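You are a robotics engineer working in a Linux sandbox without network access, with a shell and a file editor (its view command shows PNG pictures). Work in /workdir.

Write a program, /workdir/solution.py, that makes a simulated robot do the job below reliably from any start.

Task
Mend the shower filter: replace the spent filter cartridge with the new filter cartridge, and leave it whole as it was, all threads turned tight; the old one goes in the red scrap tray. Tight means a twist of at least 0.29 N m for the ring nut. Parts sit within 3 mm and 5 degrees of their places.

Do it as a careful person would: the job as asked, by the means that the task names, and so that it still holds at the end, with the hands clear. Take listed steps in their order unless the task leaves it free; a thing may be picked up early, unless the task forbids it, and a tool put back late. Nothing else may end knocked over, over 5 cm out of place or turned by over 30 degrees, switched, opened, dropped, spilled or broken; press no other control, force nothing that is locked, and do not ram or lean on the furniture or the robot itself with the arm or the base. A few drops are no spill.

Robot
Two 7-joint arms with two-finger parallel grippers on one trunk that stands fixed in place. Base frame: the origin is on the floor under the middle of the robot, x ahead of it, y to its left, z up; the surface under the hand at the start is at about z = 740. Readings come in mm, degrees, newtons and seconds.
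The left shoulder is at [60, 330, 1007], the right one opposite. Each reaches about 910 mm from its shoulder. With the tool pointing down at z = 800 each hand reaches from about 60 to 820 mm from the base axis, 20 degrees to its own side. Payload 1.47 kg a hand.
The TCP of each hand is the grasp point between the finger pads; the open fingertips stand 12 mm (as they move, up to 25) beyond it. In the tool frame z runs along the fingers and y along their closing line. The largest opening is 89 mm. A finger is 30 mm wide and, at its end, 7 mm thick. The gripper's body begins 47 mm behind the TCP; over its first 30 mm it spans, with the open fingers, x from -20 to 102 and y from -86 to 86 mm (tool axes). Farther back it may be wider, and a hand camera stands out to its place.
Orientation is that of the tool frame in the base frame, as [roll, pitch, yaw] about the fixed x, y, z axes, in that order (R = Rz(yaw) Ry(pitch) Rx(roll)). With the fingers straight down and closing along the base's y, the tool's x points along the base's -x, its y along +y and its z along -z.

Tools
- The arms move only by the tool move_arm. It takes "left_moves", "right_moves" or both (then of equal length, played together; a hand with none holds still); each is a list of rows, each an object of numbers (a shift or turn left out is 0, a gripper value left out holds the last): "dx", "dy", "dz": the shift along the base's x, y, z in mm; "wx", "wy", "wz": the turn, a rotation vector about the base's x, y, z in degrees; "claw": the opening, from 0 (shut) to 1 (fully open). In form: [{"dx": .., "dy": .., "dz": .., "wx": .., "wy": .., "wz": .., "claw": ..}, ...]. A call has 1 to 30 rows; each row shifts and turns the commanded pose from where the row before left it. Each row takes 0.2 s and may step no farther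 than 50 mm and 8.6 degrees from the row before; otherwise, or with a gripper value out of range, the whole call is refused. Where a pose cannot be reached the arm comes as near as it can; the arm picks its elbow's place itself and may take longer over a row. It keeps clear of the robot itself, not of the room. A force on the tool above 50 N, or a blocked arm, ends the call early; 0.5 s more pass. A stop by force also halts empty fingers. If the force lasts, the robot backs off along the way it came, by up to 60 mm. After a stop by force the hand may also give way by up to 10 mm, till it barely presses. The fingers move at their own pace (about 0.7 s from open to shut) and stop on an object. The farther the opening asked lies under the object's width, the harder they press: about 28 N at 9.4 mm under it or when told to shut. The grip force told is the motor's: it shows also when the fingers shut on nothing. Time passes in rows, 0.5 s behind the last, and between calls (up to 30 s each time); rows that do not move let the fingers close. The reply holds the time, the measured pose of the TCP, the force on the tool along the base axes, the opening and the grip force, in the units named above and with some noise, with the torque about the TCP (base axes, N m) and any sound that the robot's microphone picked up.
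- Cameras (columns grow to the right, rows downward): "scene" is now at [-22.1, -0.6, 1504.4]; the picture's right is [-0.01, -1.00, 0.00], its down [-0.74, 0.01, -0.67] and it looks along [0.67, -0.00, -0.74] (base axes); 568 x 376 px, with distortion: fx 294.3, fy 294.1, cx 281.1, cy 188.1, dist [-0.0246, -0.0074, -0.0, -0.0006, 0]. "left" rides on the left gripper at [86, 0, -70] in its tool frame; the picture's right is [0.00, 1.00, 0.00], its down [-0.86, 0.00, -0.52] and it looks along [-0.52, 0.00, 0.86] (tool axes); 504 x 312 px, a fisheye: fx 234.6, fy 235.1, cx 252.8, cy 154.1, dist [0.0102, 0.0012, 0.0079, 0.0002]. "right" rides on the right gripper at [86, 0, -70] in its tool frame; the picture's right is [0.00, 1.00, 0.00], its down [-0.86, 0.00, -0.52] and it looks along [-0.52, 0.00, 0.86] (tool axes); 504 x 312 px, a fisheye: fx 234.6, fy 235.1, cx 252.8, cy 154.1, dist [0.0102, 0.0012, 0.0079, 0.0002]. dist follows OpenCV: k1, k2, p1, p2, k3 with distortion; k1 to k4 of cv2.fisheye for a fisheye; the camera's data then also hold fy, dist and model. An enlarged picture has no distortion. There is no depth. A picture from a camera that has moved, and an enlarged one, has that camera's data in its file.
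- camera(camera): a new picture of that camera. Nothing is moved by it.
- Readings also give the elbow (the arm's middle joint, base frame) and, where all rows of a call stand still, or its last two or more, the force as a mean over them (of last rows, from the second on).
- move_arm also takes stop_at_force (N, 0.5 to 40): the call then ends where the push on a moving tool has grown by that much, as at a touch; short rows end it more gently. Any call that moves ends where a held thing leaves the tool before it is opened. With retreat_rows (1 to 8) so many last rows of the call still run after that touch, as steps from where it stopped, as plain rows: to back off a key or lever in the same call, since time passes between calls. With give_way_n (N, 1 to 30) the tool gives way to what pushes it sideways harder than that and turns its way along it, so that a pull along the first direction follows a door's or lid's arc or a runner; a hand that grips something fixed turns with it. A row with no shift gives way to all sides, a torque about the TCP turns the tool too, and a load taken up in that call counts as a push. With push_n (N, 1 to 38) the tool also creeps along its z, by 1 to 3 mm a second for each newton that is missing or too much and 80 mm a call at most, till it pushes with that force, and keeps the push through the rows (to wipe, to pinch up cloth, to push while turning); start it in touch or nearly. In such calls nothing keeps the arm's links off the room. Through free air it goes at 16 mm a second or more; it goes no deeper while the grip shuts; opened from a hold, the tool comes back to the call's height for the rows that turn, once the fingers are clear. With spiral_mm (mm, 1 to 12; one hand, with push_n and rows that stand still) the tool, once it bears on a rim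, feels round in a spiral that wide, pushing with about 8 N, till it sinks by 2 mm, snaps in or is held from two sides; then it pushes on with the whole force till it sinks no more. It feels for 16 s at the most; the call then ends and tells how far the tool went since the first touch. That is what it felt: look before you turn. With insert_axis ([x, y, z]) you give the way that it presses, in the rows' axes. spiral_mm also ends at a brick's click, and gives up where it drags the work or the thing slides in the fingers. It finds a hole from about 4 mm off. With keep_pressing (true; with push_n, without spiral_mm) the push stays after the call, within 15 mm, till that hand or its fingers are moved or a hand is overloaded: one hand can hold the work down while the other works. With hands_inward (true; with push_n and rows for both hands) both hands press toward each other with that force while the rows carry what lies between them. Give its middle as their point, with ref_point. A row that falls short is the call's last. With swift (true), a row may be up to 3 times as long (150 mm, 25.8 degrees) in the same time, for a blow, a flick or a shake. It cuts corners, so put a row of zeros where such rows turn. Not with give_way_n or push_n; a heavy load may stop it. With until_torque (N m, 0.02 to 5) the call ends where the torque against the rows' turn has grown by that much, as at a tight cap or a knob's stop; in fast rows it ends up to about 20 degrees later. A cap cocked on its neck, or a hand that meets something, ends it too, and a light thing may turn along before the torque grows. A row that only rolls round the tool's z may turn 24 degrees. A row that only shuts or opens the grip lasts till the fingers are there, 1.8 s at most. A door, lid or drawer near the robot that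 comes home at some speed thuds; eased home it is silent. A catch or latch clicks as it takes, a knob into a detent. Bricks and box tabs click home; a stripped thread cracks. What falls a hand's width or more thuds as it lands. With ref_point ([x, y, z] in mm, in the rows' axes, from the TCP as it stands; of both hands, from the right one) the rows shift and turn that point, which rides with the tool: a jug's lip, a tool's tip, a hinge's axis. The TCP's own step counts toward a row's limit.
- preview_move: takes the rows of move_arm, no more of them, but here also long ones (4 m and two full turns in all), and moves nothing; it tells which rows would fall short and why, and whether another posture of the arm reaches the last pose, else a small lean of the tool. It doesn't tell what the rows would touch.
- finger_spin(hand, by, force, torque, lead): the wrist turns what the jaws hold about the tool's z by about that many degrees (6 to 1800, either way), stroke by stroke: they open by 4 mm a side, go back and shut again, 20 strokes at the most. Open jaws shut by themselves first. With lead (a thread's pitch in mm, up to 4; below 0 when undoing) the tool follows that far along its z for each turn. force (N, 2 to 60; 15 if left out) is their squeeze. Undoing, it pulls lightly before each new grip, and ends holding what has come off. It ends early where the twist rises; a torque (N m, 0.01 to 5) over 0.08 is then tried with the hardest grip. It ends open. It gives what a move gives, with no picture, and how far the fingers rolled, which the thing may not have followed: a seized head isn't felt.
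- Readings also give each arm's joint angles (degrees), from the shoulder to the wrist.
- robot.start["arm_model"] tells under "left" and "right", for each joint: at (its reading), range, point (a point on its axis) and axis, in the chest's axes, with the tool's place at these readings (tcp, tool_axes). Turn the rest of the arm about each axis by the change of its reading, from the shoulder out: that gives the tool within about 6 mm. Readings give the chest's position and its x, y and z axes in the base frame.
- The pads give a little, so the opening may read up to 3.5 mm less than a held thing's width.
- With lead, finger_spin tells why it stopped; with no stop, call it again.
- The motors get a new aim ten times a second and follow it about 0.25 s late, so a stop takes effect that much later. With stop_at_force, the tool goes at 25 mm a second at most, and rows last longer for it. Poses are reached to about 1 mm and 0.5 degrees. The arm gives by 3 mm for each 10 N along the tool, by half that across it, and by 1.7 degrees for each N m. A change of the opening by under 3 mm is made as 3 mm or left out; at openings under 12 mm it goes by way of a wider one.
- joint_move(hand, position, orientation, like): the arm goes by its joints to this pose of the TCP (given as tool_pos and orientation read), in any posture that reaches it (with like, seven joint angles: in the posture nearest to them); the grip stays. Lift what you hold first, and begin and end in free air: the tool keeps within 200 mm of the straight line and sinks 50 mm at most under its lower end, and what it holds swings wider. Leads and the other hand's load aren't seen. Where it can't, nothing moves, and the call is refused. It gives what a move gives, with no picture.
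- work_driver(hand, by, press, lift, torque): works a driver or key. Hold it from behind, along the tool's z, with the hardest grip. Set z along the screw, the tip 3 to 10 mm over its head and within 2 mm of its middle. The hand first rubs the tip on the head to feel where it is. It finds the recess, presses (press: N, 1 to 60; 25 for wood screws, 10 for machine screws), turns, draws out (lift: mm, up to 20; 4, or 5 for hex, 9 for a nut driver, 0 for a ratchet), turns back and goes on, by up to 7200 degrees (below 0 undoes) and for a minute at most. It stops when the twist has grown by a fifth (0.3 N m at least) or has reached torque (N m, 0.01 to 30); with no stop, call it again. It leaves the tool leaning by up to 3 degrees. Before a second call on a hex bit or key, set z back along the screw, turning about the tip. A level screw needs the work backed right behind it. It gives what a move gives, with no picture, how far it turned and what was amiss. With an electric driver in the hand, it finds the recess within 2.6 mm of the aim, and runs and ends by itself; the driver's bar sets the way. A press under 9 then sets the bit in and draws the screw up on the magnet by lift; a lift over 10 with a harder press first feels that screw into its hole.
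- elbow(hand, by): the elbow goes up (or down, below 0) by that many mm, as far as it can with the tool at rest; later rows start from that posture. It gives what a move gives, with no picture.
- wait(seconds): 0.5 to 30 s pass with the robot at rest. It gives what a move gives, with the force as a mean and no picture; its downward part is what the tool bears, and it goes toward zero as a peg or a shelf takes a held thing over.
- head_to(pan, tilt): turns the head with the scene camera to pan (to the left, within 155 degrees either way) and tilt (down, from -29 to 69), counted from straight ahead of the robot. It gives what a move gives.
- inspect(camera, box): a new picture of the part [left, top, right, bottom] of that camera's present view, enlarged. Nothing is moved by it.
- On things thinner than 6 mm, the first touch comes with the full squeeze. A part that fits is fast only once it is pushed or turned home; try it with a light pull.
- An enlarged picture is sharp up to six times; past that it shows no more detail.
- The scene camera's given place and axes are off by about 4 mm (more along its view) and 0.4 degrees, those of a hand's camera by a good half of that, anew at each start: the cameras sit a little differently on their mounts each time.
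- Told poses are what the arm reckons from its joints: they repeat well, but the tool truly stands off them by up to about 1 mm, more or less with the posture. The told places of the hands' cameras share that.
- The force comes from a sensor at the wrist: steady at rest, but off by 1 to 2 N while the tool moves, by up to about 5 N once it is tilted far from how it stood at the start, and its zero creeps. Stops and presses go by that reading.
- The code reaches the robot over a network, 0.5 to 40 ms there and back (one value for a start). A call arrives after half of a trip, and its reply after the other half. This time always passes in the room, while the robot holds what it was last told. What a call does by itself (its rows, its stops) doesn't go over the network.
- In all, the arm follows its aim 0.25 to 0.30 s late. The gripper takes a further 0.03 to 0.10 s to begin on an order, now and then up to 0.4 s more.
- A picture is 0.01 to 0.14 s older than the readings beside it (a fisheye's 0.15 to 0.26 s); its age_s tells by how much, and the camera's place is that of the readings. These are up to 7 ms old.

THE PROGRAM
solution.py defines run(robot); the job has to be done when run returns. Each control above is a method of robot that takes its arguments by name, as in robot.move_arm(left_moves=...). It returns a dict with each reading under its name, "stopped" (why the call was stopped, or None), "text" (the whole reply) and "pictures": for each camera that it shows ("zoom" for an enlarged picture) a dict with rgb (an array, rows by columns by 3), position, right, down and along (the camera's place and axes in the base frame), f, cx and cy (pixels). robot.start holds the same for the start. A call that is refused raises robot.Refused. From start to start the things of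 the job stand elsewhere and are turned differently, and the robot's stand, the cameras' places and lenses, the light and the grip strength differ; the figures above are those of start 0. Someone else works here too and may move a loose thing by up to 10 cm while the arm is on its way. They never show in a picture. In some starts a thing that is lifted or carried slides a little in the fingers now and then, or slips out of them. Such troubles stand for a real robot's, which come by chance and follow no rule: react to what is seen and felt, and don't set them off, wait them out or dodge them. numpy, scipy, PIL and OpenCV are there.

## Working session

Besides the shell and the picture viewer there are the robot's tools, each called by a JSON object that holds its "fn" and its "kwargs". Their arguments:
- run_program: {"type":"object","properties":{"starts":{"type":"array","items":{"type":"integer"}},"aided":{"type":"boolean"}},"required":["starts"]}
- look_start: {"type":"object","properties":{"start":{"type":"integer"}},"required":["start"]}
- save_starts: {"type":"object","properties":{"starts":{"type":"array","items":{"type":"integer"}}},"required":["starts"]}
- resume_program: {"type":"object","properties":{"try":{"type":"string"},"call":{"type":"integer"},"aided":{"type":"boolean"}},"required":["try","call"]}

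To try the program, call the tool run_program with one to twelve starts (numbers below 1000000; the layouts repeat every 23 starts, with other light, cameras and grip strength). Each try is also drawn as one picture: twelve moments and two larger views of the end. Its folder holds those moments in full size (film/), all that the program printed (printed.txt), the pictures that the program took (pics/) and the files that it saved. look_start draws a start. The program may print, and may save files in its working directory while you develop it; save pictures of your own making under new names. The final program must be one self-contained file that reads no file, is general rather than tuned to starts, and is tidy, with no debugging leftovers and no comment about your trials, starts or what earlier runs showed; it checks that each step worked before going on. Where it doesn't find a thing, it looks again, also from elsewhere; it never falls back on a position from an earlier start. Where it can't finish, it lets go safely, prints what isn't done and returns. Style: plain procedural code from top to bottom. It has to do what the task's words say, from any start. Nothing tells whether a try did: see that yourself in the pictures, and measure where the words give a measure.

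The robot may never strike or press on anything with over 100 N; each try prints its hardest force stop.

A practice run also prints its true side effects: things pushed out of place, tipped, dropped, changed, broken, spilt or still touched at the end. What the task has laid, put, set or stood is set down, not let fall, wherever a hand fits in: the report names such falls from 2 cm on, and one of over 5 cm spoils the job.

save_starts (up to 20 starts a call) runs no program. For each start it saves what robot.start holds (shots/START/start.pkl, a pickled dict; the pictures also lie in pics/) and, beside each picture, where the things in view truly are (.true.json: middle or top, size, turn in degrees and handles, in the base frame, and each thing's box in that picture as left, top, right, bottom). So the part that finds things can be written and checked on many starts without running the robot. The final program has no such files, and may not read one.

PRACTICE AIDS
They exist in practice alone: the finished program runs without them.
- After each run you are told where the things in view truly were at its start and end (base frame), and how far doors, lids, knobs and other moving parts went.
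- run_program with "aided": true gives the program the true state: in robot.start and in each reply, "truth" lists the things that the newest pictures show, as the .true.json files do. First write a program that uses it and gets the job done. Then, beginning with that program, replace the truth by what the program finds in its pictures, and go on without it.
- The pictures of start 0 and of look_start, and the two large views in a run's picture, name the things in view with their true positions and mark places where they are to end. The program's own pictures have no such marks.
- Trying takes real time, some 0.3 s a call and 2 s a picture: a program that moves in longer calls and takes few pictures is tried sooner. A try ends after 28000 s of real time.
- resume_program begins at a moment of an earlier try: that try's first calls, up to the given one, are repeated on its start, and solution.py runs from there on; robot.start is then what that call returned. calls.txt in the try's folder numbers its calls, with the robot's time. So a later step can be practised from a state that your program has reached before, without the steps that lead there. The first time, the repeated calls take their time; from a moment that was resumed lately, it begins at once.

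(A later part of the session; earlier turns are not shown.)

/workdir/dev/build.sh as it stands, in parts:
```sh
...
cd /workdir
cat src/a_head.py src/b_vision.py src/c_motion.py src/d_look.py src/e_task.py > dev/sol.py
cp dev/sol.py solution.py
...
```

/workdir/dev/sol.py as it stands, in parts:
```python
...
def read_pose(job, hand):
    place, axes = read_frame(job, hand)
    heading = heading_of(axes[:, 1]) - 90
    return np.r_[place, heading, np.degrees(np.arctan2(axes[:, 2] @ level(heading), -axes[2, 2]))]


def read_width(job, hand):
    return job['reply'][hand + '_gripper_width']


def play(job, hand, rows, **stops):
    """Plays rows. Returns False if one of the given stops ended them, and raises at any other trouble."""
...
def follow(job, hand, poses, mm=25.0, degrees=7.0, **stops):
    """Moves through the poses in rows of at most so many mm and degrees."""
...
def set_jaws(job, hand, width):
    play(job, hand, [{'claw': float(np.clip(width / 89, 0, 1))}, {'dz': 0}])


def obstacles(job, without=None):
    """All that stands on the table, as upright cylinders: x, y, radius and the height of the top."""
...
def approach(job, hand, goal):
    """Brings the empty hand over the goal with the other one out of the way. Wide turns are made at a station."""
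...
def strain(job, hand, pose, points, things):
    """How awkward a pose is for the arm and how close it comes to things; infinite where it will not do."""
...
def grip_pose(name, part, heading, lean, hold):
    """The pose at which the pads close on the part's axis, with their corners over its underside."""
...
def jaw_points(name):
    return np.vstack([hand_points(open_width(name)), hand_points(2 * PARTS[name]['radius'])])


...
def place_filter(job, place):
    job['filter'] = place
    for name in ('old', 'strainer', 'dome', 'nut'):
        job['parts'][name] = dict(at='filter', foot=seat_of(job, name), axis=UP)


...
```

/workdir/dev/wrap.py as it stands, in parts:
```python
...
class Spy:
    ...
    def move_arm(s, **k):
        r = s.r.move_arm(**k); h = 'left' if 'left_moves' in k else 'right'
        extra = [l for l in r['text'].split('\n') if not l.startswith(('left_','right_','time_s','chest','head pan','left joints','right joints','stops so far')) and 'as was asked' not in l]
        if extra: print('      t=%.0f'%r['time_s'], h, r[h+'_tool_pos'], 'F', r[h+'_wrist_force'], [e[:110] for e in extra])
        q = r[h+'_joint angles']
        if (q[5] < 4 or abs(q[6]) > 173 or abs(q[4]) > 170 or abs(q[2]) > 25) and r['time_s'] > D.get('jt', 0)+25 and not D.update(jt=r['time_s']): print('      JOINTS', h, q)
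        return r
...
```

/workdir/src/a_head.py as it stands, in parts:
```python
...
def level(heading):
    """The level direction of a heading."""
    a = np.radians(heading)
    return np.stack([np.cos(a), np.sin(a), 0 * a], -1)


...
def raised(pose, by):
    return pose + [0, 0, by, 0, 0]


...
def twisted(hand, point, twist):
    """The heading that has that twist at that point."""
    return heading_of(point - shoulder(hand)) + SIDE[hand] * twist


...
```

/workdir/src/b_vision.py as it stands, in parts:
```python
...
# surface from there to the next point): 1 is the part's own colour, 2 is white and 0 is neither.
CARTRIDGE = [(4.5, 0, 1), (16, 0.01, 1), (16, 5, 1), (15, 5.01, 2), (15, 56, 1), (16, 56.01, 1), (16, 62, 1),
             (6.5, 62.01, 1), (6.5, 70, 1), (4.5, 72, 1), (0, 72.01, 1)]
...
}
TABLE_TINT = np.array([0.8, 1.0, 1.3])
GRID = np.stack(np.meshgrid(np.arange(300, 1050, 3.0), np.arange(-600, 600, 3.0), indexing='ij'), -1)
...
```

```bash
cd /workdir && cat dev/e6.py; ls runs/009_start12 runs/008_start12; tail -50 runs/009_start12/printed.txt | cut -c1-220
```

```text
def run(robot):
    upd(robot.start); N = 'new filter cartridge'
    r = robot.camera(camera='scene')
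    t = truth(robot.start, N) or truth(r, N)
    P = np.array(t['centre'])
    h = 'right' if P[1] < 30 else 'left'; s = 1 if h == 'right' else -1
    o = 'left' if h == 'right' else 'right'
    line(robot, o, [350, s*400, 1050], down(), quiet=True)
    def see(tag):
        r = robot.camera(camera=h); t = truth(r, N) or truth(robot.camera(camera='scene'), N)
        p, R = pose(h)
        print(tag, 't=%.1f'%S['r']['time_s'], t['centre'], t['tilt'], t['size'], 'rel', np.round(R.inv().apply(t['centre']-p),1), 'w', S['r'][h+'_gripper_width'])
        return np.array(t['centre']), t['tilt']
    lean = 35
    for k in range(3):
        az = np.degrees(np.arctan2(P[1]+s*330, P[0]-60)) - s*22
        R = down(az, lean); u = uvec(az)
        for j in range(3):
            G = gp(P, 780, az, lean, 32, 6)
            line(robot, h, G+[0,0,140], R, claw=60, quiet=True)
            Q, tilt = see('hover')
            if np.linalg.norm(Q-P) < 3: break
            P = Q
        line(robot, h, G, step=15, quiet=True)
        see('at')
        shift(robot, h, [0,0,0], claw=15, quiet=True)
        see('shut')
        shift(robot, h, [0,0,125], step=15, quiet=True)
        Q, tilt = see('up')
        for D in ([500, -s*30], [600, -s*250], [520, -s*(100+40*k)]):
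            if S['r'][h+'_gripper_width'] < 25: break
            az = np.degrees(np.arctan2(D[1]+s*330, D[0]-60)) - s*35
            line(robot, h, gp(D, 905, az, lean, 32, 6), down(az, lean), step=20, quiet=True)
            Q, tilt = see('carry')
        if S['r'][h+'_gripper_width'] < 25:
            robot.wait(seconds=3); see('lost'); return
        shift(robot, h, [0,0,-100], step=20, quiet=True)
        shift(robot, h, [0,0,-30], step=2, stop_at_force=3, quiet=True)
        see('down')
        shift(robot, h, [0,0,0], claw=60, quiet=True)
        shift(robot, h, [0,0,140], quiet=True)
        P, tilt = see('left')
        if tilt > 20: return
_run = run
def run(robot):
    import sys, traceback
    out = sys.stdout; sys.stdout = open('log.txt', 'w')
    try: _run(robot)
    except Exception: traceback.print_exc(file=sys.stdout); print('EXC', file=out)
    sys.stdout.close(); sys.stdout = out
runs/008_start12:
a0.png
a1.png
a2.png
a3.png
a4.png
a5.png
a6.png
a7.png
b0.png
b1.png
b2.png
b3.png
calls.txt
film
film.png
pics
printed.txt
solution.py
z0.png
z0_full.png
z1.png
z1_full.png
z2.png
z2_full.png
z3.png
z3_full.png
z4.png
z4_full.png
z5.png
z5_full.png

runs/009_start12:
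a.png
calls.txt
film
film.png
pics
printed.txt
solution.py
     truth: [('ring nut', [658.0, -100.0, 787.0], 88.0, 0)]
25 [35.6, 56.2, 0.1, 65.3, -43.9, 79.3, -56.6] [-9.2, -7.2, 4.9] -0.081 None
26 [35.8, 56.2, -0.3, 65.3, -43.5, 79.2, -57.0] [-8.8, -7.5, 4.8] -0.064 None
27 [36.0, 55.8, -0.8, 65.9, -43.3, 78.6, -56.8] [-9.6, -7.9, 5.4] -0.082 None
28 [36.2, 56.0, -1.2, 65.7, -42.9, 78.6, -56.9] [-8.4, -6.4, 3.4] -0.108 None
29 [36.4, 56.3, -1.5, 65.1, -42.5, 79.0, -57.3] [-10.4, -7.7, 5.0] -0.083 None
30 [36.5, 56.2, -1.8, 65.3, -42.2, 78.7, -57.3] [-9.9, -8.3, 5.0] -0.04 None
     truth: [('ring nut', [658.0, -100.0, 786.0], 59.0, 0)]
31 [36.7, 56.2, -2.0, 65.4, -42.1, 78.5, -57.4] [-10.1, -8.0, 4.0] -0.128 None
32 [36.8, 56.5, -2.2, 64.8, -41.8, 79.0, -58.0] [-10.9, -7.5, 3.8] -0.059 None
  t=571.4 right [657.6, -99.0, 810.0] [-179.3, 45.4, 134.8] F [1.5, 0.9, 0.3] T [-0.07, 0.02, -0.34] w 56.8 28.1 stopped stopped in row 9 (right hand): the torque grew by the amount asked; the commanded pose is now the m
     text: ['stopped in row 9 (right hand): the torque grew by the amount asked; the commanded pose is now the measured one']
33 [35.4, 41.5, -2.7, 92.6, -57.5, 53.4, -61.9] [1.5, 0.9, 0.3] -0.342 stopped in row 9 (right hand): the torque grew by the amount asked; the commanded pose is now the measured one
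     truth: [('ring nut', [658.0, -100.0, 785.0], -102.0, 0)]
  t=572.6 right [657.6, -99.0, 810.0] [-179.3, 45.3, 135.1] F [2.0, 1.6, 0.4] T [-0.04, 0.2, -0.36] w 56.8 27.2 stopped None
-0.36159399999999997
  t=574.0 right [657.5, -99.1, 810.0] [-179.3, 45.3, 135.6] F [0.9, 1.1, 0.4] T [-0.08, 0.11, -0.13] w 70.4 0.1 stopped None
-0.13146100000000002
  t=575.9 right [650.7, -95.4, 802.1] [-179.8, 45.0, 151.0] F [0.6, 1.1, 0.0] T [-0.11, 0.06, -0.12] w 70.4 0.0 stopped None
  t=577.5 right [651.3, -95.8, 803.3] [-179.8, 45.0, 150.9] F [0.0, 0.9, 2.1] T [-0.33, 0.33, -0.28] w 57.6 28.1 stopped None
-0.2923010000000001
0.187 [-179.8, 45.1, 150.4] [0.33, 0.26, 2.84] [-0.04, 0.04, 0.19]
0.149 [-179.8, 45.2, 149.8] [0.34, -0.11, 3.13] [-0.04, -0.09, 0.15]
0.138 [-179.8, 45.0, 149.3] [0.62, -0.18, 3.47] [-0.43, 0.28, 0.14]
0.321 [-179.8, 45.1, 148.4] [0.51, -0.47, 3.27] [-0.14, 0.08, 0.32]
0.231 [-179.8, 45.2, 148.1] [0.55, -0.59, 3.53] [-0.22, 0.28, 0.23]
0.384 [-179.8, 44.9, 147.1] [0.39, -0.85, 3.8] [-0.17, 0.21, 0.38]
0.444 [-179.8, 45.0, 146.5] [0.24, -0.84, 3.77] [-0.09, 0.03, 0.44]
0.396 [-179.7, 45.1, 146.0] [0.08, -0.94, 3.96] [-0.29, 0.23, 0.39]
0.402 [-179.7, 44.9, 145.2] [0.55, -0.71, 4.41] [-0.34, 0.25, 0.4]
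0.533 [-179.6, 45.0, 144.8] [0.4, -0.82, 4.32] [-0.23, 0.17, 0.53]
     truth: [('ring nut', [658.0, -100.0, 785.0], -108.0, 0)]
  t=592.9 right [651.8, -95.0, 803.5] [-179.6, 45.1, 144.8] F [1.0, 1.0, 0.3] T [-0.08, 0.12, -0.13] w 75.2 0.0 stopped None
-0.14143800000000006
  t=594.3 right [651.6, -96.0, 803.5] [179.9, 44.9, 150.6] F [0.9, 1.2, 0.4] T [-0.1, 0.11, -0.14] w 75.2 0.0 stopped None
  t=596.5 right [657.5, -99.2, 804.1] [179.9, 45.0, 150.6] F [0.5, 1.5, 0.4] T [-0.12, 0.1, -0.16] w 75.2 0.1 stopped stopped in row 9 (right hand): the force on the tool changed by as much as was asked; the commanded po
     text: ["stopped in row 9 (right hand): the force on the tool changed by as much as was asked; the commanded pose now lies on the row's line, as far along as the tool got"]
  t=598.1 right [570.4, -49.1, 824.0] [179.9, 44.9, 150.6] F [0.9, 1.0, 0.5] T [-0.08, 0.13, -0.13] w 75.2 0.0 stopped None
  t=599.4 right [520.5, -49.7, 809.6] [-179.9, 59.7, 150.2] F [1.4, 1.5, 0.6] T [-0.07, 0.16, -0.23] w 75.2 0.1 stopped None
  t=602.3 right [519.7, -49.9, 790.0] [-179.8, 59.5, 150.3] F [1.3, 1.3, 0.6] T [-0.06, 0.15, -0.22] w 75.2 0.2 stopped stopped in row 12 (right hand): the force on the tool changed by as much as was asked; the commanded
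     text: ["stopped in row 12 (right hand): the force on the tool changed by as much as was asked; the commanded pose now lies on the row's line, as far along as the tool got"]
  t=603.5 right [519.8, -50.1, 820.3] [-179.8, 59.7, 150.2] F [1.2, 1.4, 0.7] T [-0.06, 0.15, -0.22] w 75.2 0.1 stopped None
  t=604.8 right [520.6, -49.7, 790.3] [-180.0, 48.2, 149.6] F [0.9, 1.2, 0.2] T [-0.1, 0.1, -0.16] w 75.2 0.0 stopped None
  t=608.2 right [520.3, -49.7, 768.1] [179.9, 48.1, 149.6] F [1.1, 1.1, 0.5] T [-0.08, 0.14, -0.16] w 75.2 0.1 stopped stopped in row 14 (right hand): the force on the tool changed by as much as was asked; the commanded 
     text: ["stopped in row 14 (right hand): the force on the tool changed by as much as was asked; the commanded pose now lies on the row's line, as far along as the tool got"]
  t=609.4 right [520.1, -49.7, 798.1] [-180.0, 48.2, 149.7] F [1.1, 1.2, 0.4] T [-0.1, 0.13, -0.17] w 58.0 0.0 stopped None
  t=610.7 right [519.9, -50.4, 789.9] [179.9, 35.1, 150.1] F [0.6, 1.0, 0.4] T [-0.11, 0.09, -0.09] w 58.0 0.0 stopped None
  t=614.2 right [520.1, -49.6, 766.6] [179.9, 35.2, 150.1] F [0.8, 1.1, 0.8] T [-0.12, 0.1, -0.09] w 58.0 0.0 stopped stopped in row 15 (right hand): the force on the tool changed by as much as was asked; the commanded p
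     text: ["stopped in row 15 (right hand): the force on the tool changed by as much as was asked; the commanded pose now lies on the row's line, as far along as the tool got"]
  t=615.3 right [519.6, -49.8, 796.3] [180.0, 35.2, 150.1] F [0.7, 0.9, 0.2] T [-0.1, 0.09, -0.08] w 58.0 0.2 stopped None
```

```bash
cd /workdir && grep -E " 103[0-9]\.| 104[0-9]\." runs/018_start7/calls.txt; cat > solution.py <<'E'
import numpy as np
np.set_printoptions(precision=2, suppress=True, linewidth=200)
def run(robot):
    r = robot.start
    print(r['right_tool_pos'], r['right_orientation'], r['right_gripper_width'], r['right_joint angles'])
    F = np.array([708.2, -150.6, 740])
    def mv(rows, **k):
        return robot.move_arm(right_moves=rows, **k)
    def series(tag):
        a = np.array([mv([{'dz': 0}])['right_ft_torque'] for _ in range(8)])
        b = np.array([mv([{'dz': 0}]*10)['right_ft_torque'] for _ in range(4)])
        c = np.array([robot.wait(seconds=2)['right_ft_torque'] for _ in range(4)])
        r = mv([{'dz': 0}])
        print(tag, r['right_orientation'], r['right_joint angles'][4:], r['right_wrist_force'], '\n   one', a[:, 2], 'sd', a.std(0), '\n   ten', b[:, 2], '\n   wait', c[:, 2])
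        return r
    r = series('open')
    print(r['text'])
    mv([{'claw': 44/89}, {'dz': 0}])
    r = series('shut')
    for k in range(7):
        pivot = (F-r['right_tool_pos'])*[1, 1, 0]
        mv([{'wz': -1}]*4+[{'dz': 0}], ref_point=pivot.tolist())
        r = series('step')
E
```

```text
534 1031.7 s move_arm
535 1032.7 s move_arm
536 1033.8 s move_arm
537 1036.7 s move_arm
538 1037.9 s move_arm
539 1039.4 s move_arm
540 1040.2 s move_arm
541 1041.0 s move_arm
542 1041.7 s move_arm
543 1042.5 s move_arm
544 1043.2 s move_arm
545 1044.0 s move_arm
546 1044.9 s move_arm
547 1046.1 s move_arm
548 1047.3 s move_arm
549 1048.0 s move_arm
550 1048.8 s move_arm
551 1049.5 s move_arm
```

{"fn": "resume_program", "kwargs": {"try": "018_start7", "call": 539}}

```text
start 7: the program ran to its end; ended at 1296 s after 161 calls; force stops 0; side effects: sf ring is still touched; picture: runs/019_start7/film.png
truly, at the start (base frame, mm): new filter cartridge middle [820.0, -86.0, 776.0], turned -18.0 degrees; strainer ring middle [708.0, -150.0, 862.0], turned -90.0 degrees; clear filter dome middle [708.0, -150.0, 832.0], turned -90.0 degrees; ring nut middle [708.0, -150.0, 785.0], turned -90.0 degrees; spent filter cartridge middle [708.0, -150.0, 829.0], turned -90.0 degrees; scrap top [748.0, 110.0, 744.0], turned -90.0 degrees
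truly, at the end (base frame, mm): new filter cartridge middle [709.0, -150.0, 829.0], turned -30.0 degrees; clear filter dome middle [708.0, -150.0, 832.0], turned -90.0 degrees; ring nut middle [708.0, -150.0, 785.0], turned 6.0 degrees; spent filter cartridge middle [762.0, 105.0, 780.0], turned -64.0 degrees; scrap top [748.0, 110.0, 744.0], turned -90.0 degrees; red scrap tray middle [748.0, 110.0, 752.0], turned -90.0 degrees; shower filter leaflet middle [995.0, -147.0, 873.0], turned -83.0 degrees
tion: [179.9, 0.1, -105.2]
left_wrist_force: [0.3, 0.2, -0.2]
left_mean force: [0.31, 0.09, -0.35]
left_ft_torque: [-0.03, 0.04, 0.0]
left_gripper_width: 88.8
left_gripper_force: 0.2
left_joint angles: [-27.7, -29.1, -1.7, 128.6, -0.9, 80.6, -134.3]
left_elbow: [-25.8, 285.8, 1287.9]
right_tool_pos: [700.5, -149.0, 804.7]
right_orientation: [-179.7, 45.2, 172.6]
right_wrist_force: [-0.2, 1.0, 0.5]
right_mean force: [-0.19, 0.98, 0.42]
right_ft_torque: [-0.09, 0.04, -0.09]
right_gripper_width: 74.8
right_gripper_force: 0.0
right_joint angles: [44.0, 42.5, -35.9, 103.1, -81.3, -1.1, -66.2]
right_elbow: [245.9, -192.9, 1193.7]
right joints allow a turn about the tool's z of: [360.0, -110.0]
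chest position: [-0.1, -0.0, 1006.9]
chest axes: [[1.0, 0.0, 0.0], [0.0, 1.0, 0.0], [0.0, 0.0, 1.0]]
head pan, tilt: [6.6, 38.4]
shut [-179.8, 45.2, 172.6] [-81.4, -1.1, -66.1] [0.2, 2.1, 0.3] 
   one [-0.35 -0.05  0.19  0.15  0.15 -0.01 -0.28  0.15] sd [0.3  0.02 0.2 ] 
   ten [-0.06 -0.33 -0.04  0.19] 
   wait [-0.34 -0.09 -0.35 -0.07]
step [-179.7, 45.0, 168.6] [-74.8, 4.5, -70.7] [-1.1, 0.2, -0.2] 
   one [ 0.01 -0.04 -0.13 -0.2  -0.5  -0.53 -0.55 -0.55] sd [0.16 0.02 0.23] 
   ten [-0.52 -0.02 -0.02  0.01] 
   wait [-0.47 -0.17 -0.14  0.32]
step [-179.8, 44.7, 164.7] [-70.0, 9.2, -73.0] [-2.4, 0.4, 0.5] 
   one [ 0.06  0.39  0.38  0.35  0.34  0.34 -0.04 -0.02] sd [0.22 0.05 0.18] 
   ten [ 0.01  0.01  0.03 -0.44] 
   wait [ 0.04  0.34 -0.12 -0.41]
step [179.7, 44.8, 160.2] [-66.0, 13.7, -73.2] [-3.7, 1.6, 0.5] 
   one [0.23 0.45 0.05 0.47 0.42 0.45 0.44 0.44] sd [0.31 0.1  0.14] 
   ten [0.07 0.08 0.07 0.06] 
   wait [ 0.4   0.4  -0.19 -0.52]
step [-179.7, 44.8, 156.6] [-62.0, 18.6, -74.1] [-1.3, -2.2, 0.4] 
   one [ 0.31  0.49  0.37 -0.16 -0.24 -0.72 -0.74 -0.77] sd [0.41 0.18 0.49] 
   ten [-0.78 -0.79 -0.22 -0.19] 
   wait [-0.77  0.05  0.63  0.64]
step [-179.4, 44.8, 153.0] [-58.5, 23.0, -74.4] [-2.9, -0.2, 2.6] 
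   one [ 0.77  0.48  0.66  0.77  0.14  0.31  0.27 -0.4 ] sd [0.23 0.16 0.37] 
   ten [-0.48 -0.46 -0.47 -0.46] 
   wait [-0.48  0.2   0.63 -0.03]
step [-179.6, 45.0, 149.0] [-55.9, 26.9, -73.6] [0.2, -2.1, 0.7] 
   one [ 0.83  0.81  0.61  0.49  0.   -0.07 -0.14 -0.16] sd [0.15 0.1  0.4 ] 
   ten [-0.17  0.33  0.32  0.32] 
   wait [-0.3   0.09  0.08  0.7 ]
step [-179.8, 44.9, 144.5] [-52.4, 31.4, -73.2] [0.9, 0.4, 2.1] 
   one [0.72 0.67 0.47 0.36 0.3  0.28 0.53 0.52] sd [0.15 0.15 0.15] 
   ten [ 0.48  0.46  0.47 -0.09] 
   wait [ 0.46  0.15 -0.38 -0.11]
```

```bash
cd /workdir && cat > solution.py <<'E'
import numpy as np
np.set_printoptions(precision=2, suppress=True, linewidth=200)
def run(robot):
    r = robot.start
    F = np.array([708.2, -150.6, 740])
    def mv(rows, **k):
        return robot.move_arm(right_moves=rows, **k)
    def yaw():
        t = robot.camera(camera='right')['truth']; t = t['things'] if isinstance(t, dict) else t
        return [x['yaw'] for x in t if x['name'] == 'ring nut']
    def series(tag):
        a = np.array([mv([{'dz': 0}]*(1+i%3))['right_ft_torque'] for i in range(24)])
        r = mv([{'dz': 0}]*3)
        print(tag, r['right_orientation'], 'yaw', yaw(), r['right_wrist_force'], 'mean', a.mean(0), 'sd', a.std(0), r['right_gripper_force'], r['right_gripper_width'])
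        return r
    r = series('open')
    mv([{'claw': 56/89}, {'dz': 0}])
    r = series('light')
    mv([{'claw': 44/89}, {'dz': 0}])
    r = series('shut')
    for k in range(9):
        pivot = (F-r['right_tool_pos'])*[1, 1, 0]
        r = mv([{'wz': -1}]*4+[{'dz': 0}], ref_point=pivot.tolist())
        if 'crack' in r['text']: print(r['text'])
        r = series('step')
    mv([{'claw': 75/89}, {'dz': 0}])
    r = series('open')
E
```

```text
(no output)
```

{"fn": "resume_program", "kwargs": {"try": "018_start7", "call": 539, "aided": true}}

```text
start 7: the program ran to its end; ended at 1372 s after 350 calls; force stops 0; side effects: none; picture: runs/020_start7/film.png
truly, at the start (base frame, mm): new filter cartridge middle [820.0, -86.0, 776.0], turned -18.0 degrees; strainer ring middle [708.0, -150.0, 862.0], turned -90.0 degrees; clear filter dome middle [708.0, -150.0, 832.0], turned -90.0 degrees; ring nut middle [708.0, -150.0, 785.0], turned -90.0 degrees; spent filter cartridge middle [708.0, -150.0, 829.0], turned -90.0 degrees; scrap top [748.0, 110.0, 744.0], turned -90.0 degrees
truly, at the end (base frame, mm): new filter cartridge middle [709.0, -150.0, 829.0], turned -30.0 degrees; clear filter dome middle [708.0, -150.0, 832.0], turned -90.0 degrees; ring nut middle [708.0, -150.0, 785.0], turned 7.0 degrees; spent filter cartridge middle [762.0, 105.0, 780.0], turned -64.0 degrees; scrap top [748.0, 110.0, 744.0], turned -90.0 degrees; red scrap tray middle [748.0, 110.0, 752.0], turned -90.0 degrees; shower filter leaflet middle [995.0, -147.0, 873.0], turned -83.0 degrees
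open [-179.7, 45.2, 172.6] yaw [17.0] [-0.1, 1.0, 0.5] mean [-0.1   0.04 -0.09] sd [0.01 0.01 0.01] 0.1 74.8
light [-179.8, 45.1, 172.5] yaw [17.0] [0.3, 0.4, 0.4] mean [-0.12  0.02 -0.1 ] sd [0.23 0.02 0.17] 18.7 58.0
shut [-179.8, 45.1, 172.5] yaw [17.0] [0.1, 0.3, 0.3] mean [-0.12  0.01 -0.11] sd [0.26 0.04 0.15] 27.2 58.0
step [-179.7, 45.0, 168.6] yaw [15.0] [-0.8, 2.3, 0.4] mean [-0.06  0.01 -0.04] sd [0.32 0.03 0.29] 27.4 57.5
step [-179.9, 44.8, 164.5] yaw [16.0] [-3.4, 0.4, 0.8] mean [-0.1   0.14 -0.1 ] sd [0.29 0.06 0.24] 25.8 57.3
step [-179.9, 44.8, 160.5] yaw [14.0] [-4.3, -1.3, 0.6] mean [-0.2   0.04 -0.11] sd [0.37 0.15 0.32] 25.8 56.8
step [-179.6, 44.8, 156.6] yaw [10.0] [-3.3, -1.1, 1.5] mean [-0.09  0.05  0.01] sd [0.41 0.2  0.47] 24.7 56.8
step [-179.9, 45.1, 152.9] yaw [8.0] [-0.9, 1.5, 1.7] mean [-0.15  0.05  0.18] sd [0.32 0.25 0.4 ] 25.4 57.3
step [-179.5, 45.0, 149.3] yaw [7.0] [-0.9, -0.9, 0.4] mean [-0.12  0.02  0.32] sd [0.23 0.21 0.34] 26.7 57.5
step [-179.8, 45.0, 144.6] yaw [7.0] [1.5, -1.8, 1.2] mean [-0.2   0.01  0.08] sd [0.26 0.24 0.37] 26.7 58.0
step [-179.5, 44.8, 140.6] yaw [7.0] [-0.6, -1.3, 0.2] mean [-0.15 -0.01 -0.03] sd [0.24 0.2  0.32] 27.8 58.0
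step [-179.7, 44.9, 136.4] yaw [7.0] [-5.0, 0.1, 0.4] mean [-0.14 -0.03 -0.19] sd [0.25 0.19 0.38] 27.1 57.5
open [-179.6, 44.9, 136.3] yaw [7.0] [-0.6, 1.1, 0.6] mean [-0.09 -0.02 -0.04] sd [0.01 0.01 0.01] 0.0 74.8
```

```bash
cd /workdir && cat > dev/x_chat.py <<'E'
def run(robot):
    job = dict(robot=robot, reply=robot.start, held=None, tray=np.array([748., 110, 744]), clutter=np.zeros((0, 4)), parts={},
               filter=np.array([708.2, -150.6, 740]), thread='tight', main='right', setbacks=0, parked={'left'},
               dice=np.random.default_rng(0))
    place_filter(job, job['filter'])
    hand = 'right'
    def series(tag, n=12):
        a = []
        for i in range(n):
            play(job, hand, [{'dz': 0}]*(1+i%3)); a.append(job['reply'][hand+'_ft_torque'])
        a = np.array(a)
        print(tag, 'mean', a.mean(0).round(2), 'sd', a.std(0).round(2), np.round(job['reply'][hand+'_joint angles']), read_width(job, hand))
    follow(job, hand, [raised(read_pose(job, hand), 40)], mm=15)
    for lean, hold, twists in ((45, 20.5, (23, 40, 60, 80)), (45, 12, (23, 60)), (35, 20.5, (23, 60)), (55, 14, (23, 60))):
        for twist in twists:
            pose = grip_pose('nut', job['parts']['nut'], twisted(hand, job['filter'], twist), lean, hold)
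            if hold < 20: pose[:3] += 6*level(pose[3])
            s = strain(job, hand, pose, jaw_points('nut'), obstacles(job, 'nut'))
            if not np.isfinite(s): print('no', lean, hold, twist); continue
            job['parked'].add(hand)
            approach(job, hand, pose); set_jaws(job, hand, 75)
            follow(job, hand, [pose], mm=5, stop_at_force=7)
            set_jaws(job, hand, 44)
            series(f'{lean} {hold} {twist}')
            set_jaws(job, hand, 75)
            follow(job, hand, [raised(read_pose(job, hand), 40)], mm=15)
E
cat src/*.py dev/x_chat.py > solution.py
```

```text
(no output)
```

{"fn": "resume_program", "kwargs": {"try": "018_start7", "call": 539}}

```text
start 7: the program ran to its end; ended at 1237 s after 127 calls; force stops 0; side effects: none; picture: runs/021_start7/film.png
truly, at the start (base frame, mm): new filter cartridge middle [820.0, -86.0, 776.0], turned -18.0 degrees; strainer ring middle [708.0, -150.0, 862.0], turned -90.0 degrees; clear filter dome middle [708.0, -150.0, 832.0], turned -90.0 degrees; ring nut middle [708.0, -150.0, 785.0], turned -90.0 degrees; spent filter cartridge middle [708.0, -150.0, 829.0], turned -90.0 degrees; scrap top [748.0, 110.0, 744.0], turned -90.0 degrees
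truly, at the end (base frame, mm): new filter cartridge middle [709.0, -150.0, 829.0], turned -30.0 degrees; strainer ring middle [709.0, -149.0, 862.0], turned -90.0 degrees; clear filter dome middle [708.0, -150.0, 832.0], turned -90.0 degrees; ring nut middle [708.0, -150.0, 785.0], turned 15.0 degrees; spent filter cartridge middle [762.0, 105.0, 780.0], turned -64.0 degrees; scrap top [748.0, 110.0, 744.0], turned -90.0 degrees; red scrap tray middle [748.0, 110.0, 752.0], turned -90.0 degrees; shower filter leaflet middle [995.0, -147.0, 873.0], turned -83.0 degrees
45 20.5 23 mean [ 0.   -0.01  0.03] sd [0.18 0.07 0.17] [ 29.  38. -17. 102. -92.   8. -64.] 58.0
45 20.5 40 mean [-0.1  -0.01 -0.01] sd [0.1  0.11 0.08] [ 24.  38.  -4. 101. -77.  29. -67.] 58.0
45 20.5 60 mean [-0.03 -0.07  0.06] sd [0.1  0.19 0.11] [ 26.  44.   0.  90. -62.  49. -65.] 57.5
45 20.5 80 mean [-0.05  0.02 -0.03] sd [0.14 0.43 0.23] [ 29.  55.   0.  69. -50.  69. -62.] 56.8
no 45 12 23
no 45 12 60
no 35 20.5 23
no 35 20.5 60
55 14 23 mean [-0.09  0.03 -0.13] sd [0.15 0.09 0.14] [  18.   37.    0.  104. -121.   25.  -41.] 58.0
55 14 60 mean [ 0.02 -0.07 -0.03] sd [0.11 0.22 0.17] [ 27.  46.   2.  89. -75.  56. -55.] 57.3
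```

```bash
cd /workdir && grep -E " 104[0-4]\." runs/018_start0/calls.txt;  grep -E " 111[0-4]\." runs/018_start15/calls.txt; cat > solution.py <<'E'
import numpy as np
np.set_printoptions(precision=2, suppress=True, linewidth=200)
def run(robot):
    r = robot.start
    F = np.array([658, -100 if r['right_tool_pos'][1] < -50 else 0, 740])
    def mv(rows, **k):
        return robot.move_arm(right_moves=rows, **k)
    def yaw():
        t = robot.camera(camera='right')['truth']; t = t['things'] if isinstance(t, dict) else t
        return [x['yaw'] for x in t if x['name'] == 'ring nut']
    def series(tag):
        a = np.array([mv([{'dz': 0}]*(1+i%3))['right_ft_torque'][2] for i in range(12)])
        r = mv([{'dz': 0}]*3)
        print(tag, r['right_orientation'][2], 'yaw', yaw(), np.sort(a), r['right_gripper_force'])
        return r
    r = series('open')
    mv([{'claw': 44/89}, {'dz': 0}])
    r = series('shut')
    for k in range(12):
        pivot = (F-r['right_tool_pos'])*[1, 1, 0]
        r = mv([{'wz': -1}]*4+[{'dz': 0}], ref_point=pivot.tolist())
        if 'crack' in r['text']: print('CRACK')
        r = series('step')
    mv([{'claw': 75/89}, {'dz': 0}])
    r = series('open')
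E
```

```text
544 1041.0 s move_arm
545 1042.1 s move_arm
546 1043.2 s move_arm
547 1043.9 s move_arm
548 1044.7 s move_arm
593 1111.0 s move_arm
594 1112.6 s move_arm
595 1113.4 s move_arm
596 1114.1 s move_arm
597 1114.9 s move_arm
```

{"fn": "resume_program", "kwargs": {"try": "018_start0", "call": 546, "aided": true}}

```text
start 0: the program ran to its end; ended at 1249 s after 224 calls; force stops 0; side effects: none; picture: runs/022_start0/film.png
truly, at the start (base frame, mm): new filter cartridge middle [541.0, -120.0, 776.0], turned -98.0 degrees; strainer ring middle [658.0, -100.0, 862.0], turned -90.0 degrees; clear filter dome middle [658.0, -100.0, 832.0], turned -90.0 degrees; ring nut middle [658.0, -100.0, 785.0], turned -90.0 degrees; spent filter cartridge middle [658.0, -100.0, 829.0], turned -90.0 degrees; scrap top [698.0, 160.0, 744.0], turned -90.0 degrees
truly, at the end (base frame, mm): new filter cartridge middle [659.0, -100.0, 829.0], turned -101.0 degrees; clear filter dome middle [658.0, -100.0, 832.0], turned -85.0 degrees; ring nut middle [658.0, -100.0, 785.0], turned -101.0 degrees; spent filter cartridge middle [696.0, 161.0, 780.0], turned -75.0 degrees; scrap top [698.0, 160.0, 744.0], turned -90.0 degrees; shower filter leaflet middle [913.0, -137.0, 873.0], turned -79.0 degrees; red scrap tray middle [698.0, 160.0, 752.0], turned -90.0 degrees
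open 177.8 yaw [-92.0] [-0.15 -0.15 -0.15 -0.14 -0.14 -0.14 -0.13 -0.13 -0.13 -0.13 -0.13 -0.12] 0.1
shut 177.8 yaw [-92.0] [-0.48 -0.47 -0.46 -0.21 -0.21 -0.21 -0.08 -0.06 -0.06  0.21  0.23  0.23] 27.9
step 174.0 yaw [-93.0] [-0.6  -0.57 -0.54 -0.43 -0.42 -0.36  0.07  0.2   0.21  0.21  0.21  0.28] 28.1
step 169.9 yaw [-92.0] [-0.5  -0.44 -0.42 -0.36 -0.17 -0.11 -0.01  0.02  0.07  0.1   0.13  0.13] 28.1
step 166.1 yaw [-93.0] [-0.41 -0.32 -0.28 -0.14 -0.1  -0.07  0.17  0.18  0.19  0.28  0.33  0.4 ] 27.6
step 162.2 yaw [-96.0] [-0.65 -0.6  -0.18 -0.17 -0.07  0.1   0.13  0.18  0.31  0.31  0.56  0.57] 27.7
step 158.5 yaw [-99.0] [-0.31 -0.26 -0.24 -0.1   0.02  0.05  0.3   0.45  0.47  0.5   0.74  0.78] 27.9
step 154.8 yaw [-101.0] [-0.16 -0.1   0.13  0.27  0.28  0.33  0.42  0.46  0.51  0.56  0.61  0.67] 27.9
step 150.4 yaw [-101.0] [-0.36 -0.31 -0.16 -0.11 -0.1   0.17  0.2   0.3   0.33  0.44  0.61  0.64] 28.0
step 146.4 yaw [-101.0] [-0.41 -0.37 -0.1  -0.06  0.    0.01  0.23  0.25  0.3   0.35  0.38  0.4 ] 28.0
step 141.7 yaw [-101.0] [-0.66 -0.62 -0.48 -0.32 -0.3  -0.27 -0.24 -0.21 -0.13  0.    0.12  0.17] 27.7
step 137.6 yaw [-101.0] [-0.67 -0.6  -0.49 -0.49 -0.18 -0.13 -0.06  0.    0.    0.01  0.04  0.22] 27.6
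step 134.7 yaw [-101.0] [-0.37 -0.36 -0.32 -0.11 -0.07 -0.05  0.24  0.43  0.46  0.48  0.73  0.74] 28.1
step 130.5 yaw [-101.0] [-0.15 -0.09  0.01  0.18  0.26  0.26  0.32  0.33  0.47  0.57  0.61  0.74] 27.8
open 130.2 yaw [-101.0] [-0.1  -0.09 -0.09 -0.09 -0.09 -0.09 -0.08 -0.08 -0.08 -0.08 -0.08 -0.07] 0.0
```

{"fn": "resume_program", "kwargs": {"try": "018_start15", "call": 594, "aided": true}}

```text
start 15: the program ran to its end; ended at 1326 s after 224 calls; force stops 0; side effects: none; picture: runs/023_start15/film.png
truly, at the start (base frame, mm): new filter cartridge middle [537.0, 53.0, 776.0], turned -108.0 degrees; strainer ring middle [658.0, 0.0, 862.0], turned -90.0 degrees; clear filter dome middle [658.0, 0.0, 832.0], turned -90.0 degrees; ring nut middle [658.0, 0.0, 785.0], turned -90.0 degrees; spent filter cartridge middle [658.0, 0.0, 829.0], turned -90.0 degrees; scrap top [698.0, 260.0, 744.0], turned -90.0 degrees
truly, at the end (base frame, mm): new filter cartridge middle [658.0, -1.0, 829.0], turned -107.0 degrees; clear filter dome middle [658.0, -1.0, 832.0], turned -88.0 degrees; ring nut middle [658.0, 0.0, 785.0], turned -100.0 degrees; spent filter cartridge middle [696.0, 266.0, 780.0], turned -66.0 degrees; scrap top [698.0, 260.0, 744.0], turned -90.0 degrees; red scrap tray middle [698.0, 260.0, 752.0], turned -90.0 degrees; shower filter leaflet middle [943.0, -48.0, 873.0], turned -99.0 degrees
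open -174.1 yaw [-92.0] [-0.12 -0.12 -0.11 -0.11 -0.11 -0.1  -0.1  -0.1  -0.09 -0.09 -0.08 -0.08] 0.0
shut -174.1 yaw [-95.0] [-0.48 -0.48 -0.34 -0.08 -0.06 -0.06 -0.05 -0.05 -0.03 -0.03  0.26  0.28] 26.1
step -177.8 yaw [-98.0] [-0.43 -0.4  -0.18 -0.17 -0.17  0.31  0.41  0.44  0.55  0.59  0.6   0.61] 26.2
step 178.4 yaw [-100.0] [-0.28 -0.28 -0.26 -0.05 -0.02  0.04  0.37  0.37  0.54  0.55  0.59  0.6 ] 26.0
step 173.8 yaw [-100.0] [-0.48 -0.25 -0.23 -0.23 -0.15  0.18  0.19  0.26  0.33  0.34  0.42  0.7 ] 25.9
step 169.9 yaw [-100.0] [-0.55 -0.14 -0.14 -0.09 -0.08  0.08  0.1   0.23  0.23  0.24  0.29  0.31] 25.9
step 165.4 yaw [-100.0] [-0.64 -0.62 -0.38 -0.35 -0.32 -0.13 -0.11  0.08  0.08  0.09  0.23  0.25] 25.7
step 161.3 yaw [-100.0] [-0.71 -0.68 -0.52 -0.35 -0.34 -0.33 -0.33 -0.33 -0.29  0.06  0.07  0.07] 26.1
step 158.1 yaw [-100.0] [-0.51 -0.51 -0.47  0.    0.03  0.08  0.09  0.09  0.59  0.61  0.63  0.65] 25.5
step 154.0 yaw [-100.0] [-0.23 -0.19  0.1   0.11  0.13  0.15  0.24  0.28  0.37  0.56  0.57  0.8 ] 26.1
step 150.3 yaw [-100.0] [-0.22 -0.15  0.17  0.17  0.26  0.31  0.32  0.34  0.43  0.44  0.48  0.6 ] 25.8
step 145.7 yaw [-100.0] [-0.46 -0.46 -0.15 -0.14 -0.13 -0.13 -0.1   0.14  0.17  0.24  0.24  0.37] 26.1
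step 141.4 yaw [-100.0] [-0.64 -0.51 -0.5  -0.31 -0.3  -0.22 -0.19 -0.15  0.04  0.09  0.09  0.15] 25.5
step 137.2 yaw [-100.0] [-0.6  -0.58 -0.41 -0.39 -0.1  -0.05 -0.04  0.11  0.15  0.17  0.19  0.21] 25.6
open 137.2 yaw [-100.0] [-0.05 -0.05 -0.05 -0.05 -0.05 -0.05 -0.05 -0.04 -0.04 -0.04 -0.04 -0.04] 0.2
```

```bash
cd /workdir && python3 - <<'E'
import re
s = open('src/b_vision.py').read()
a = s.index('CARTRIDGE = ['); b = s.index('TABLE_TINT')
s = s[:a] + '''CARTRIDGE = [(4.5, 0, 1), (16, 0.01, 1), (16, 5.6, 1), (15.55, 5.61, 2), (15.55, 56, 1), (16, 56.01, 1), (16, 62, 1),
             (6, 62.01, 1), (6, 70.5, 1), (4.9, 72, 1), (0, 72.01, 1)]
PROFILE = {
    'new': CARTRIDGE,
    'old': [(r, z, 1) for r, z, _ in CARTRIDGE],
    'strainer': [(7.2, 0, 1), (16, 0.01, 1), (16.5, 0.5, 1), (16.5, 13.5, 1), (16.2, 14, 1), (7.2, 13.99, 1), (7.2, 0, 1)],
    'nut': [(25.3, 0, 1), (28.2, 0.01, 1), (29, 1, 1), (29, 17.3, 1), (28.6, 18, 1), (22.2, 17.99, 1), (22.2, 15, 1),
            (25.3, 14.99, 1), (25.3, 0, 1)],
    'dome': [(0, 0, 0), (21.2, 0.01, 0), (21.2, 17.2, 1), (21.2, 18.6, 0), (21.2, 83, 1), (21.2, 85.4, 0), (0, 93, 0)],
}
''' + s[b:]
open('src/b_vision.py','w').write(s)
E
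cd dev && time python3 prof.py '01[78]*' strainer new old nut dome
```

```text
strainer 36 depth/z/seen mean [0.14 0.09 0.94] sd [0.58 0.55 0.03]
    v 16.0 0.0 480 dr dz [0.01 0.23] mad 0.32
    v 16.5 0.5 933 dr dz [-0.05  0.23] mad 0.24
    v 16.5 13.5 506 dr dz [-0.    0.15] mad 0.11
    v 16.2 14.0 1065 dr dz [ 0.13 -0.01] mad 0.30
    side 16.5 538 dr dz [-0.04 -0.  ] mad 0.09
new 15 depth/z/seen mean [0.62 0.05 0.77] sd [0.39 0.44 0.17]
    v 16.0 0.0 351 dr dz [-0.04  0.31] mad 0.18
    side 16.0 795 dr dz [-0.06  0.28] mad 0.23
    v 15.6 5.6 307 dr dz [-0.26  0.44] mad 0.36
    side 15.6 560 dr dz [0.04 0.59] mad 0.08
    v 16.0 56.0 82 dr dz [-0.11  0.18] mad 0.30
    v 16.0 62.0 77 dr dz [ 0.01 -0.01] mad 0.20
    side 6.0 83 dr dz [-0.1  -0.14] mad 0.10
    side 4.9 76 dr dz [-0.15 -0.03] mad 0.22
    v 4.9 72.0 41 dr dz [-0.18  0.15] mad 0.38
    side 15.5 324 dr dz [0.08 0.01] mad 0.07
old 15 depth/z/seen mean [0.25 0.14 0.86] sd [0.49 0.46 0.08]
    v 16.0 0.0 380 dr dz [-0.12  0.42] mad 0.22
    v 16.0 5.6 75 dr dz [-0.02  0.03] mad 0.07
    side 16.0 550 dr dz [-0.03  0.04] mad 0.14
    v 16.0 62.0 82 dr dz [0.02 0.54] mad 0.18
    side 6.0 116 dr dz [-0.05 -0.26] mad 0.07
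    side 4.9 103 dr dz [-0.55  0.13] mad 0.25
    side 15.6 457 dr dz [ 0.02 -0.  ] mad 0.04
    side 15.5 420 dr dz [0.01 0.  ] mad 0.04
nut 20 depth/z/seen mean [-0.52  0.36  0.61] sd [0.43 0.34 0.11]
    side 25.3 338 dr dz [0.27 0.23] mad 0.50
    v 25.3 0.0 76 dr dz [0.52 0.32] mad 0.73
    v 29.0 1.0 292 dr dz [-0.06  0.07] mad 0.15
    side 29.0 538 dr dz [0.09 0.05] mad 0.16
    v 29.0 17.3 290 dr dz [-0.06  0.31] mad 0.14
    side 28.6 480 dr dz [ 0.53 -0.18] mad 0.33
    v 28.6 18.0 282 dr dz [0.04 0.34] mad 0.25
    side 22.2 251 dr dz [ 0.11 -0.11] mad 0.25
    v 22.2 18.0 166 dr dz [-0.23  0.06] mad 0.34
    v 28.2 0.0 332 dr dz [0.   0.15] mad 0.17
dome 30 depth/z/seen mean [ 0.98 -0.47  0.67] sd [0.96 0.93 0.08]
    v 21.2 17.2 1091 dr dz [0.48 0.88] mad 0.33
    v 21.2 18.6 997 dr dz [0.16 1.35] mad 0.33
    v 21.2 83.0 794 dr dz [ 0.58 -0.01] mad 0.30
    v 21.2 85.4 769 dr dz [ 0.42 -0.08] mad 0.35
    side 21.2 400 dr dz [ 0.37 -0.04] mad 0.45
real	0m4.039s
user	0m3.796s
sys	0m0.320s
```

```bash
cd /workdir && for s in 2 5 9; do echo == $s; grep -v JOINTS runs/018_start$s/log.txt | grep -v '^  File\|^    [a-z^]' | sed -n '/unscrew/,$p' | cut -c1-220 | tail -22; done; grep -l "slipped\|left the tool" runs/*/log.txt runs/*/printed.txt
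```

```text
== 2
   #28 l old seen 0.65 [759.1 361.3 745.6] tilt 3.2 moved [ 0.  -1.7  1.7] | true [759.0, 363.0, 780.0] tilt 0 err [-1.2 -3.3  1.6]
pick_up t=558 new left [674.9 -29.9 793.9  13.1  35. ] twist 43 hold 42
   #29 l new seen 0.86 [683.2 -28.7 740.4] tilt 1.5 moved [ 0.2 -0.7  0.4] | true [683.0, -28.0, 776.0] tilt 0 err [-0.7 -0.8  0.4]
   #30 l new seen 0.57 [684.7 -28.2 740.2] tilt 3.4 moved [ 1.7 -0.2  0.2] | true [683.0, -28.0, 776.0] tilt 0 err [-0.4 -0.2  0.1]
   #31 l new seen 0.51 [684.3 -27.9 757.8] tilt 3.6 moved [1.4 0.2 0.3] | true [683.0, -28.0, 794.0] tilt 0 err [-1.   0.3 -0.2]
   #32 l new seen 0.49 [708.8 100.1 824. ] tilt 3.4 moved [1.  0.9 0.4] | true [707.0, 100.0, 860.0] tilt 0 err [-0.1 -1.1 -0. ]
lower t=579 [700.9  95.6 846.8  23.4  35.2] twist 44 now [701.2  95.2 877.3  23.4  35.2] held [24.5  1.  48.6]
let_go t=584 [701.   95.6 846.9  23.5  35.3]
   #33 l new seen 0.74 [708.9  99.8 792.6] tilt 1.8 moved [ 0.9 -0.1 -0.5] | true [708.0, 100.0, 829.0] tilt 0 err [-0.1 -0.7 -0.4]
pick_up t=587 strainer left [ 542.7 -140.7  771.5   -0.8   35. ] twist 43 hold 18
   #34 l strainer seen 0.95 [ 550.6 -140.8  739.9] tilt 0.8 moved [-0.5  0.1 -0.3] | true [551.0, -140.0, 747.0] tilt 0 err [-0.5 -0.7 -0.1]
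   #35 l strainer seen 0.94 [ 550.  -140.   740.1] tilt 0.1 moved [-1.1  0.9 -0.1] | true [551.0, -140.0, 747.0] tilt 0 err [-1.  -0.   0.1]
   #36 l strainer seen 0.67 [ 550.  -140.7  757.4] tilt 0.4 moved [-0.6  0.1  0. ] | true [551.0, -140.0, 764.0] tilt 0 err [-1.  -0.7  0.4]
      t=606 left [619.2, -26.8, 790.7] F [0.0, 0.2, -0.6] ['stopped in row 10 (left hand): the held thing left the tool; the commanded pose is now the measured one']
Traceback (most recent call last):
RuntimeError: the strainer ring slipped out of the fingers
== 5
pick_up t=414 dome right [650.8   1.8 851.1 -14.1  35. ] twist 43 hold 54
   #16 r dome seen 0.64 [662.6   1.2 783.2] tilt 5.8 moved [ 4.3  1.3 -2.7] | true [658.0, 0.0, 832.0] tilt 0 err [ 6.7 -3.  -2.5]
   #17 r dome seen 0.64 [660.1  -0.6 787.3] tilt 0.6 moved [ 1.8 -0.5  1.3] | true [658.0, 0.0, 832.0] tilt 0 err [ 2.3 -0.2  1.8]
   #18 r dome seen 0.71 [661.4   1.  887.7] tilt 1.1 moved [2.9 0.3 1.4] | true [659.0, 1.0, 933.0] tilt 0 err [ 2.2 -0.9  1.2]
   #19 r dome seen 0.71 [492.9 -60.2 759.3] tilt 0.5 moved [2.1 0.1 1.6] | true [491.0, -60.0, 805.0] tilt 0 err [ 1.9 -0.6  0.8]
lower t=434 [482.2 -58.5 805.2 -10.9  35.1] twist 44 now [481.4 -58.7 823.  -11.1  34.8] held [31.1 -0.  57.9]
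let_go t=437 [483.1 -58.1 805.1 -10.6  35.4]
   #20 r dome seen 0.73 [494.7 -60.2 738.3] tilt 1.4 moved [ 3.5 -0.6 -1.6] | true [491.0, -59.0, 786.0] tilt 0 err [ 2.6 -1.1 -1.2]
pick_up t=440 strainer right [650.2   1.9 886.4 -14.1  35. ] twist 43 hold 18
   #21 r strainer seen 0.95 [658.4  -0.3 855. ] tilt 0.1 moved [ 0.1 -0.2  0. ] | true [658.0, 0.0, 862.0] tilt 0 err [ 0.4 -0.3 -0. ]
   #22 r strainer seen 0.82 [658.3  -0.5 855.2] tilt 0.4 moved [ 0.  -0.3  0.3] | true [658.0, 0.0, 862.0] tilt 0 err [ 0.3 -0.5  0.2]
   #23 r strainer seen 0.53 [659.3   0.  882.5] tilt 3.3 moved [ 0.5  0.2 -1.4] | true [658.0, 0.0, 891.0] tilt 0 err [ 1.7  0.1 -1.5]
      t=457 right [442.5, -196.0, 789.9] F [-0.2, -0.1, -0.1] ['stopped in row 22 (right hand): the held thing left the tool; the commanded pose is now the measured one']
Traceback (most recent call last):
RuntimeError: the strainer ring slipped out of the fingers
== 9
unscrew t=45 left 3 63
   #11 l nut seen 0.82 [707.6  97.4 897.1] tilt 0.6 moved [-0.7 -2.9 -0.7] | true [707.0, 98.0, 906.0] tilt 1 err [ 0.5 -0.5  0.1]
   #12 l nut seen 0.45 [565.6  23.4 775.3] tilt 10.0 moved [10.   4.2  3.7] | true [559.0, 20.0, 787.0] tilt 14 err [ 5.1  3.  -2.9]
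lower t=427 [540.1  17.  763.8  20.7  44.8] twist 54 now [539.   16.  800.4  20.7  44.7] held [ 9.1 -0.7 23.8]
   #13 l nut seen 0.53 [562.5  21.1 772.3] tilt 6.5 moved [ 9.4  3.8 -3.8] | true [553.0, 18.0, 786.0] tilt 14 err [ 8.5  3.1 -4.8]
lower t=434 [540.   16.4 762.9  20.7  44.8] twist 54 now [534.6  21.6 784.2  20.5  43.8] held [ 8.2 -0.2 23.4]
   #14 l nut seen 0.50 [561.1  23.5 757.7] tilt 6.3 moved [11.   3.9 -4.1] | true [550.0, 20.0, 772.0] tilt 14 err [10.1  3.3 -5.3]
lower t=441 [541.6  16.1 761.7  20.7  44.8] twist 54 now [541.7  15.4 784.2  20.6  44.5] held [ 7.4  0.2 22.6]
   #15 l nut seen 0.49 [562.7  22.8 757.1] tilt 6.3 moved [11.9  3.2 -5.3] | true [551.0, 19.0, 771.0] tilt 14 err [10.7  3.7 -4.9]
lower t=448 [538.6  16.1 761.7  20.7  44.8] twist 54 now [538.8  16.3 783.5  20.7  44.7] held [ 7.4  0.2 22.6]
   #16 l nut seen 0.51 [560.7  23.2 757.6] tilt 7.3 moved [12.4  3.3 -5.1] | true [548.0, 19.0, 771.0] tilt 14 err [11.6  4.  -4.4]
lower t=454 [540.3  18.4 762.5  20.7  44.8] twist 54 now [540.   19.1 784.1  20.4  45. ] held [ 8.3 -0.5 22.8]
   #17 l nut seen 0.47 [561.9  25.3 757.3] tilt 6.5 moved [12.   3.8 -4.5] | true [550.0, 22.0, 771.0] tilt 14 err [10.9  3.1 -4.8]
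lower t=462 [540.3  15.4 762.5  20.7  44.8] twist 54 now [539.8  16.4 784.5  20.7  44.8] held [ 8.3 -0.5 22.8]
Traceback (most recent call last):
RuntimeError: the ring nut did not go down
runs/012_start13/log.txt
runs/012_start16/log.txt
runs/012_start5/log.txt
runs/012_start6/log.txt
runs/018_start2/log.txt
runs/018_start5/log.txt
runs/007_start12/printed.txt
runs/018_start2/printed.txt
runs/018_start5/printed.txt
```

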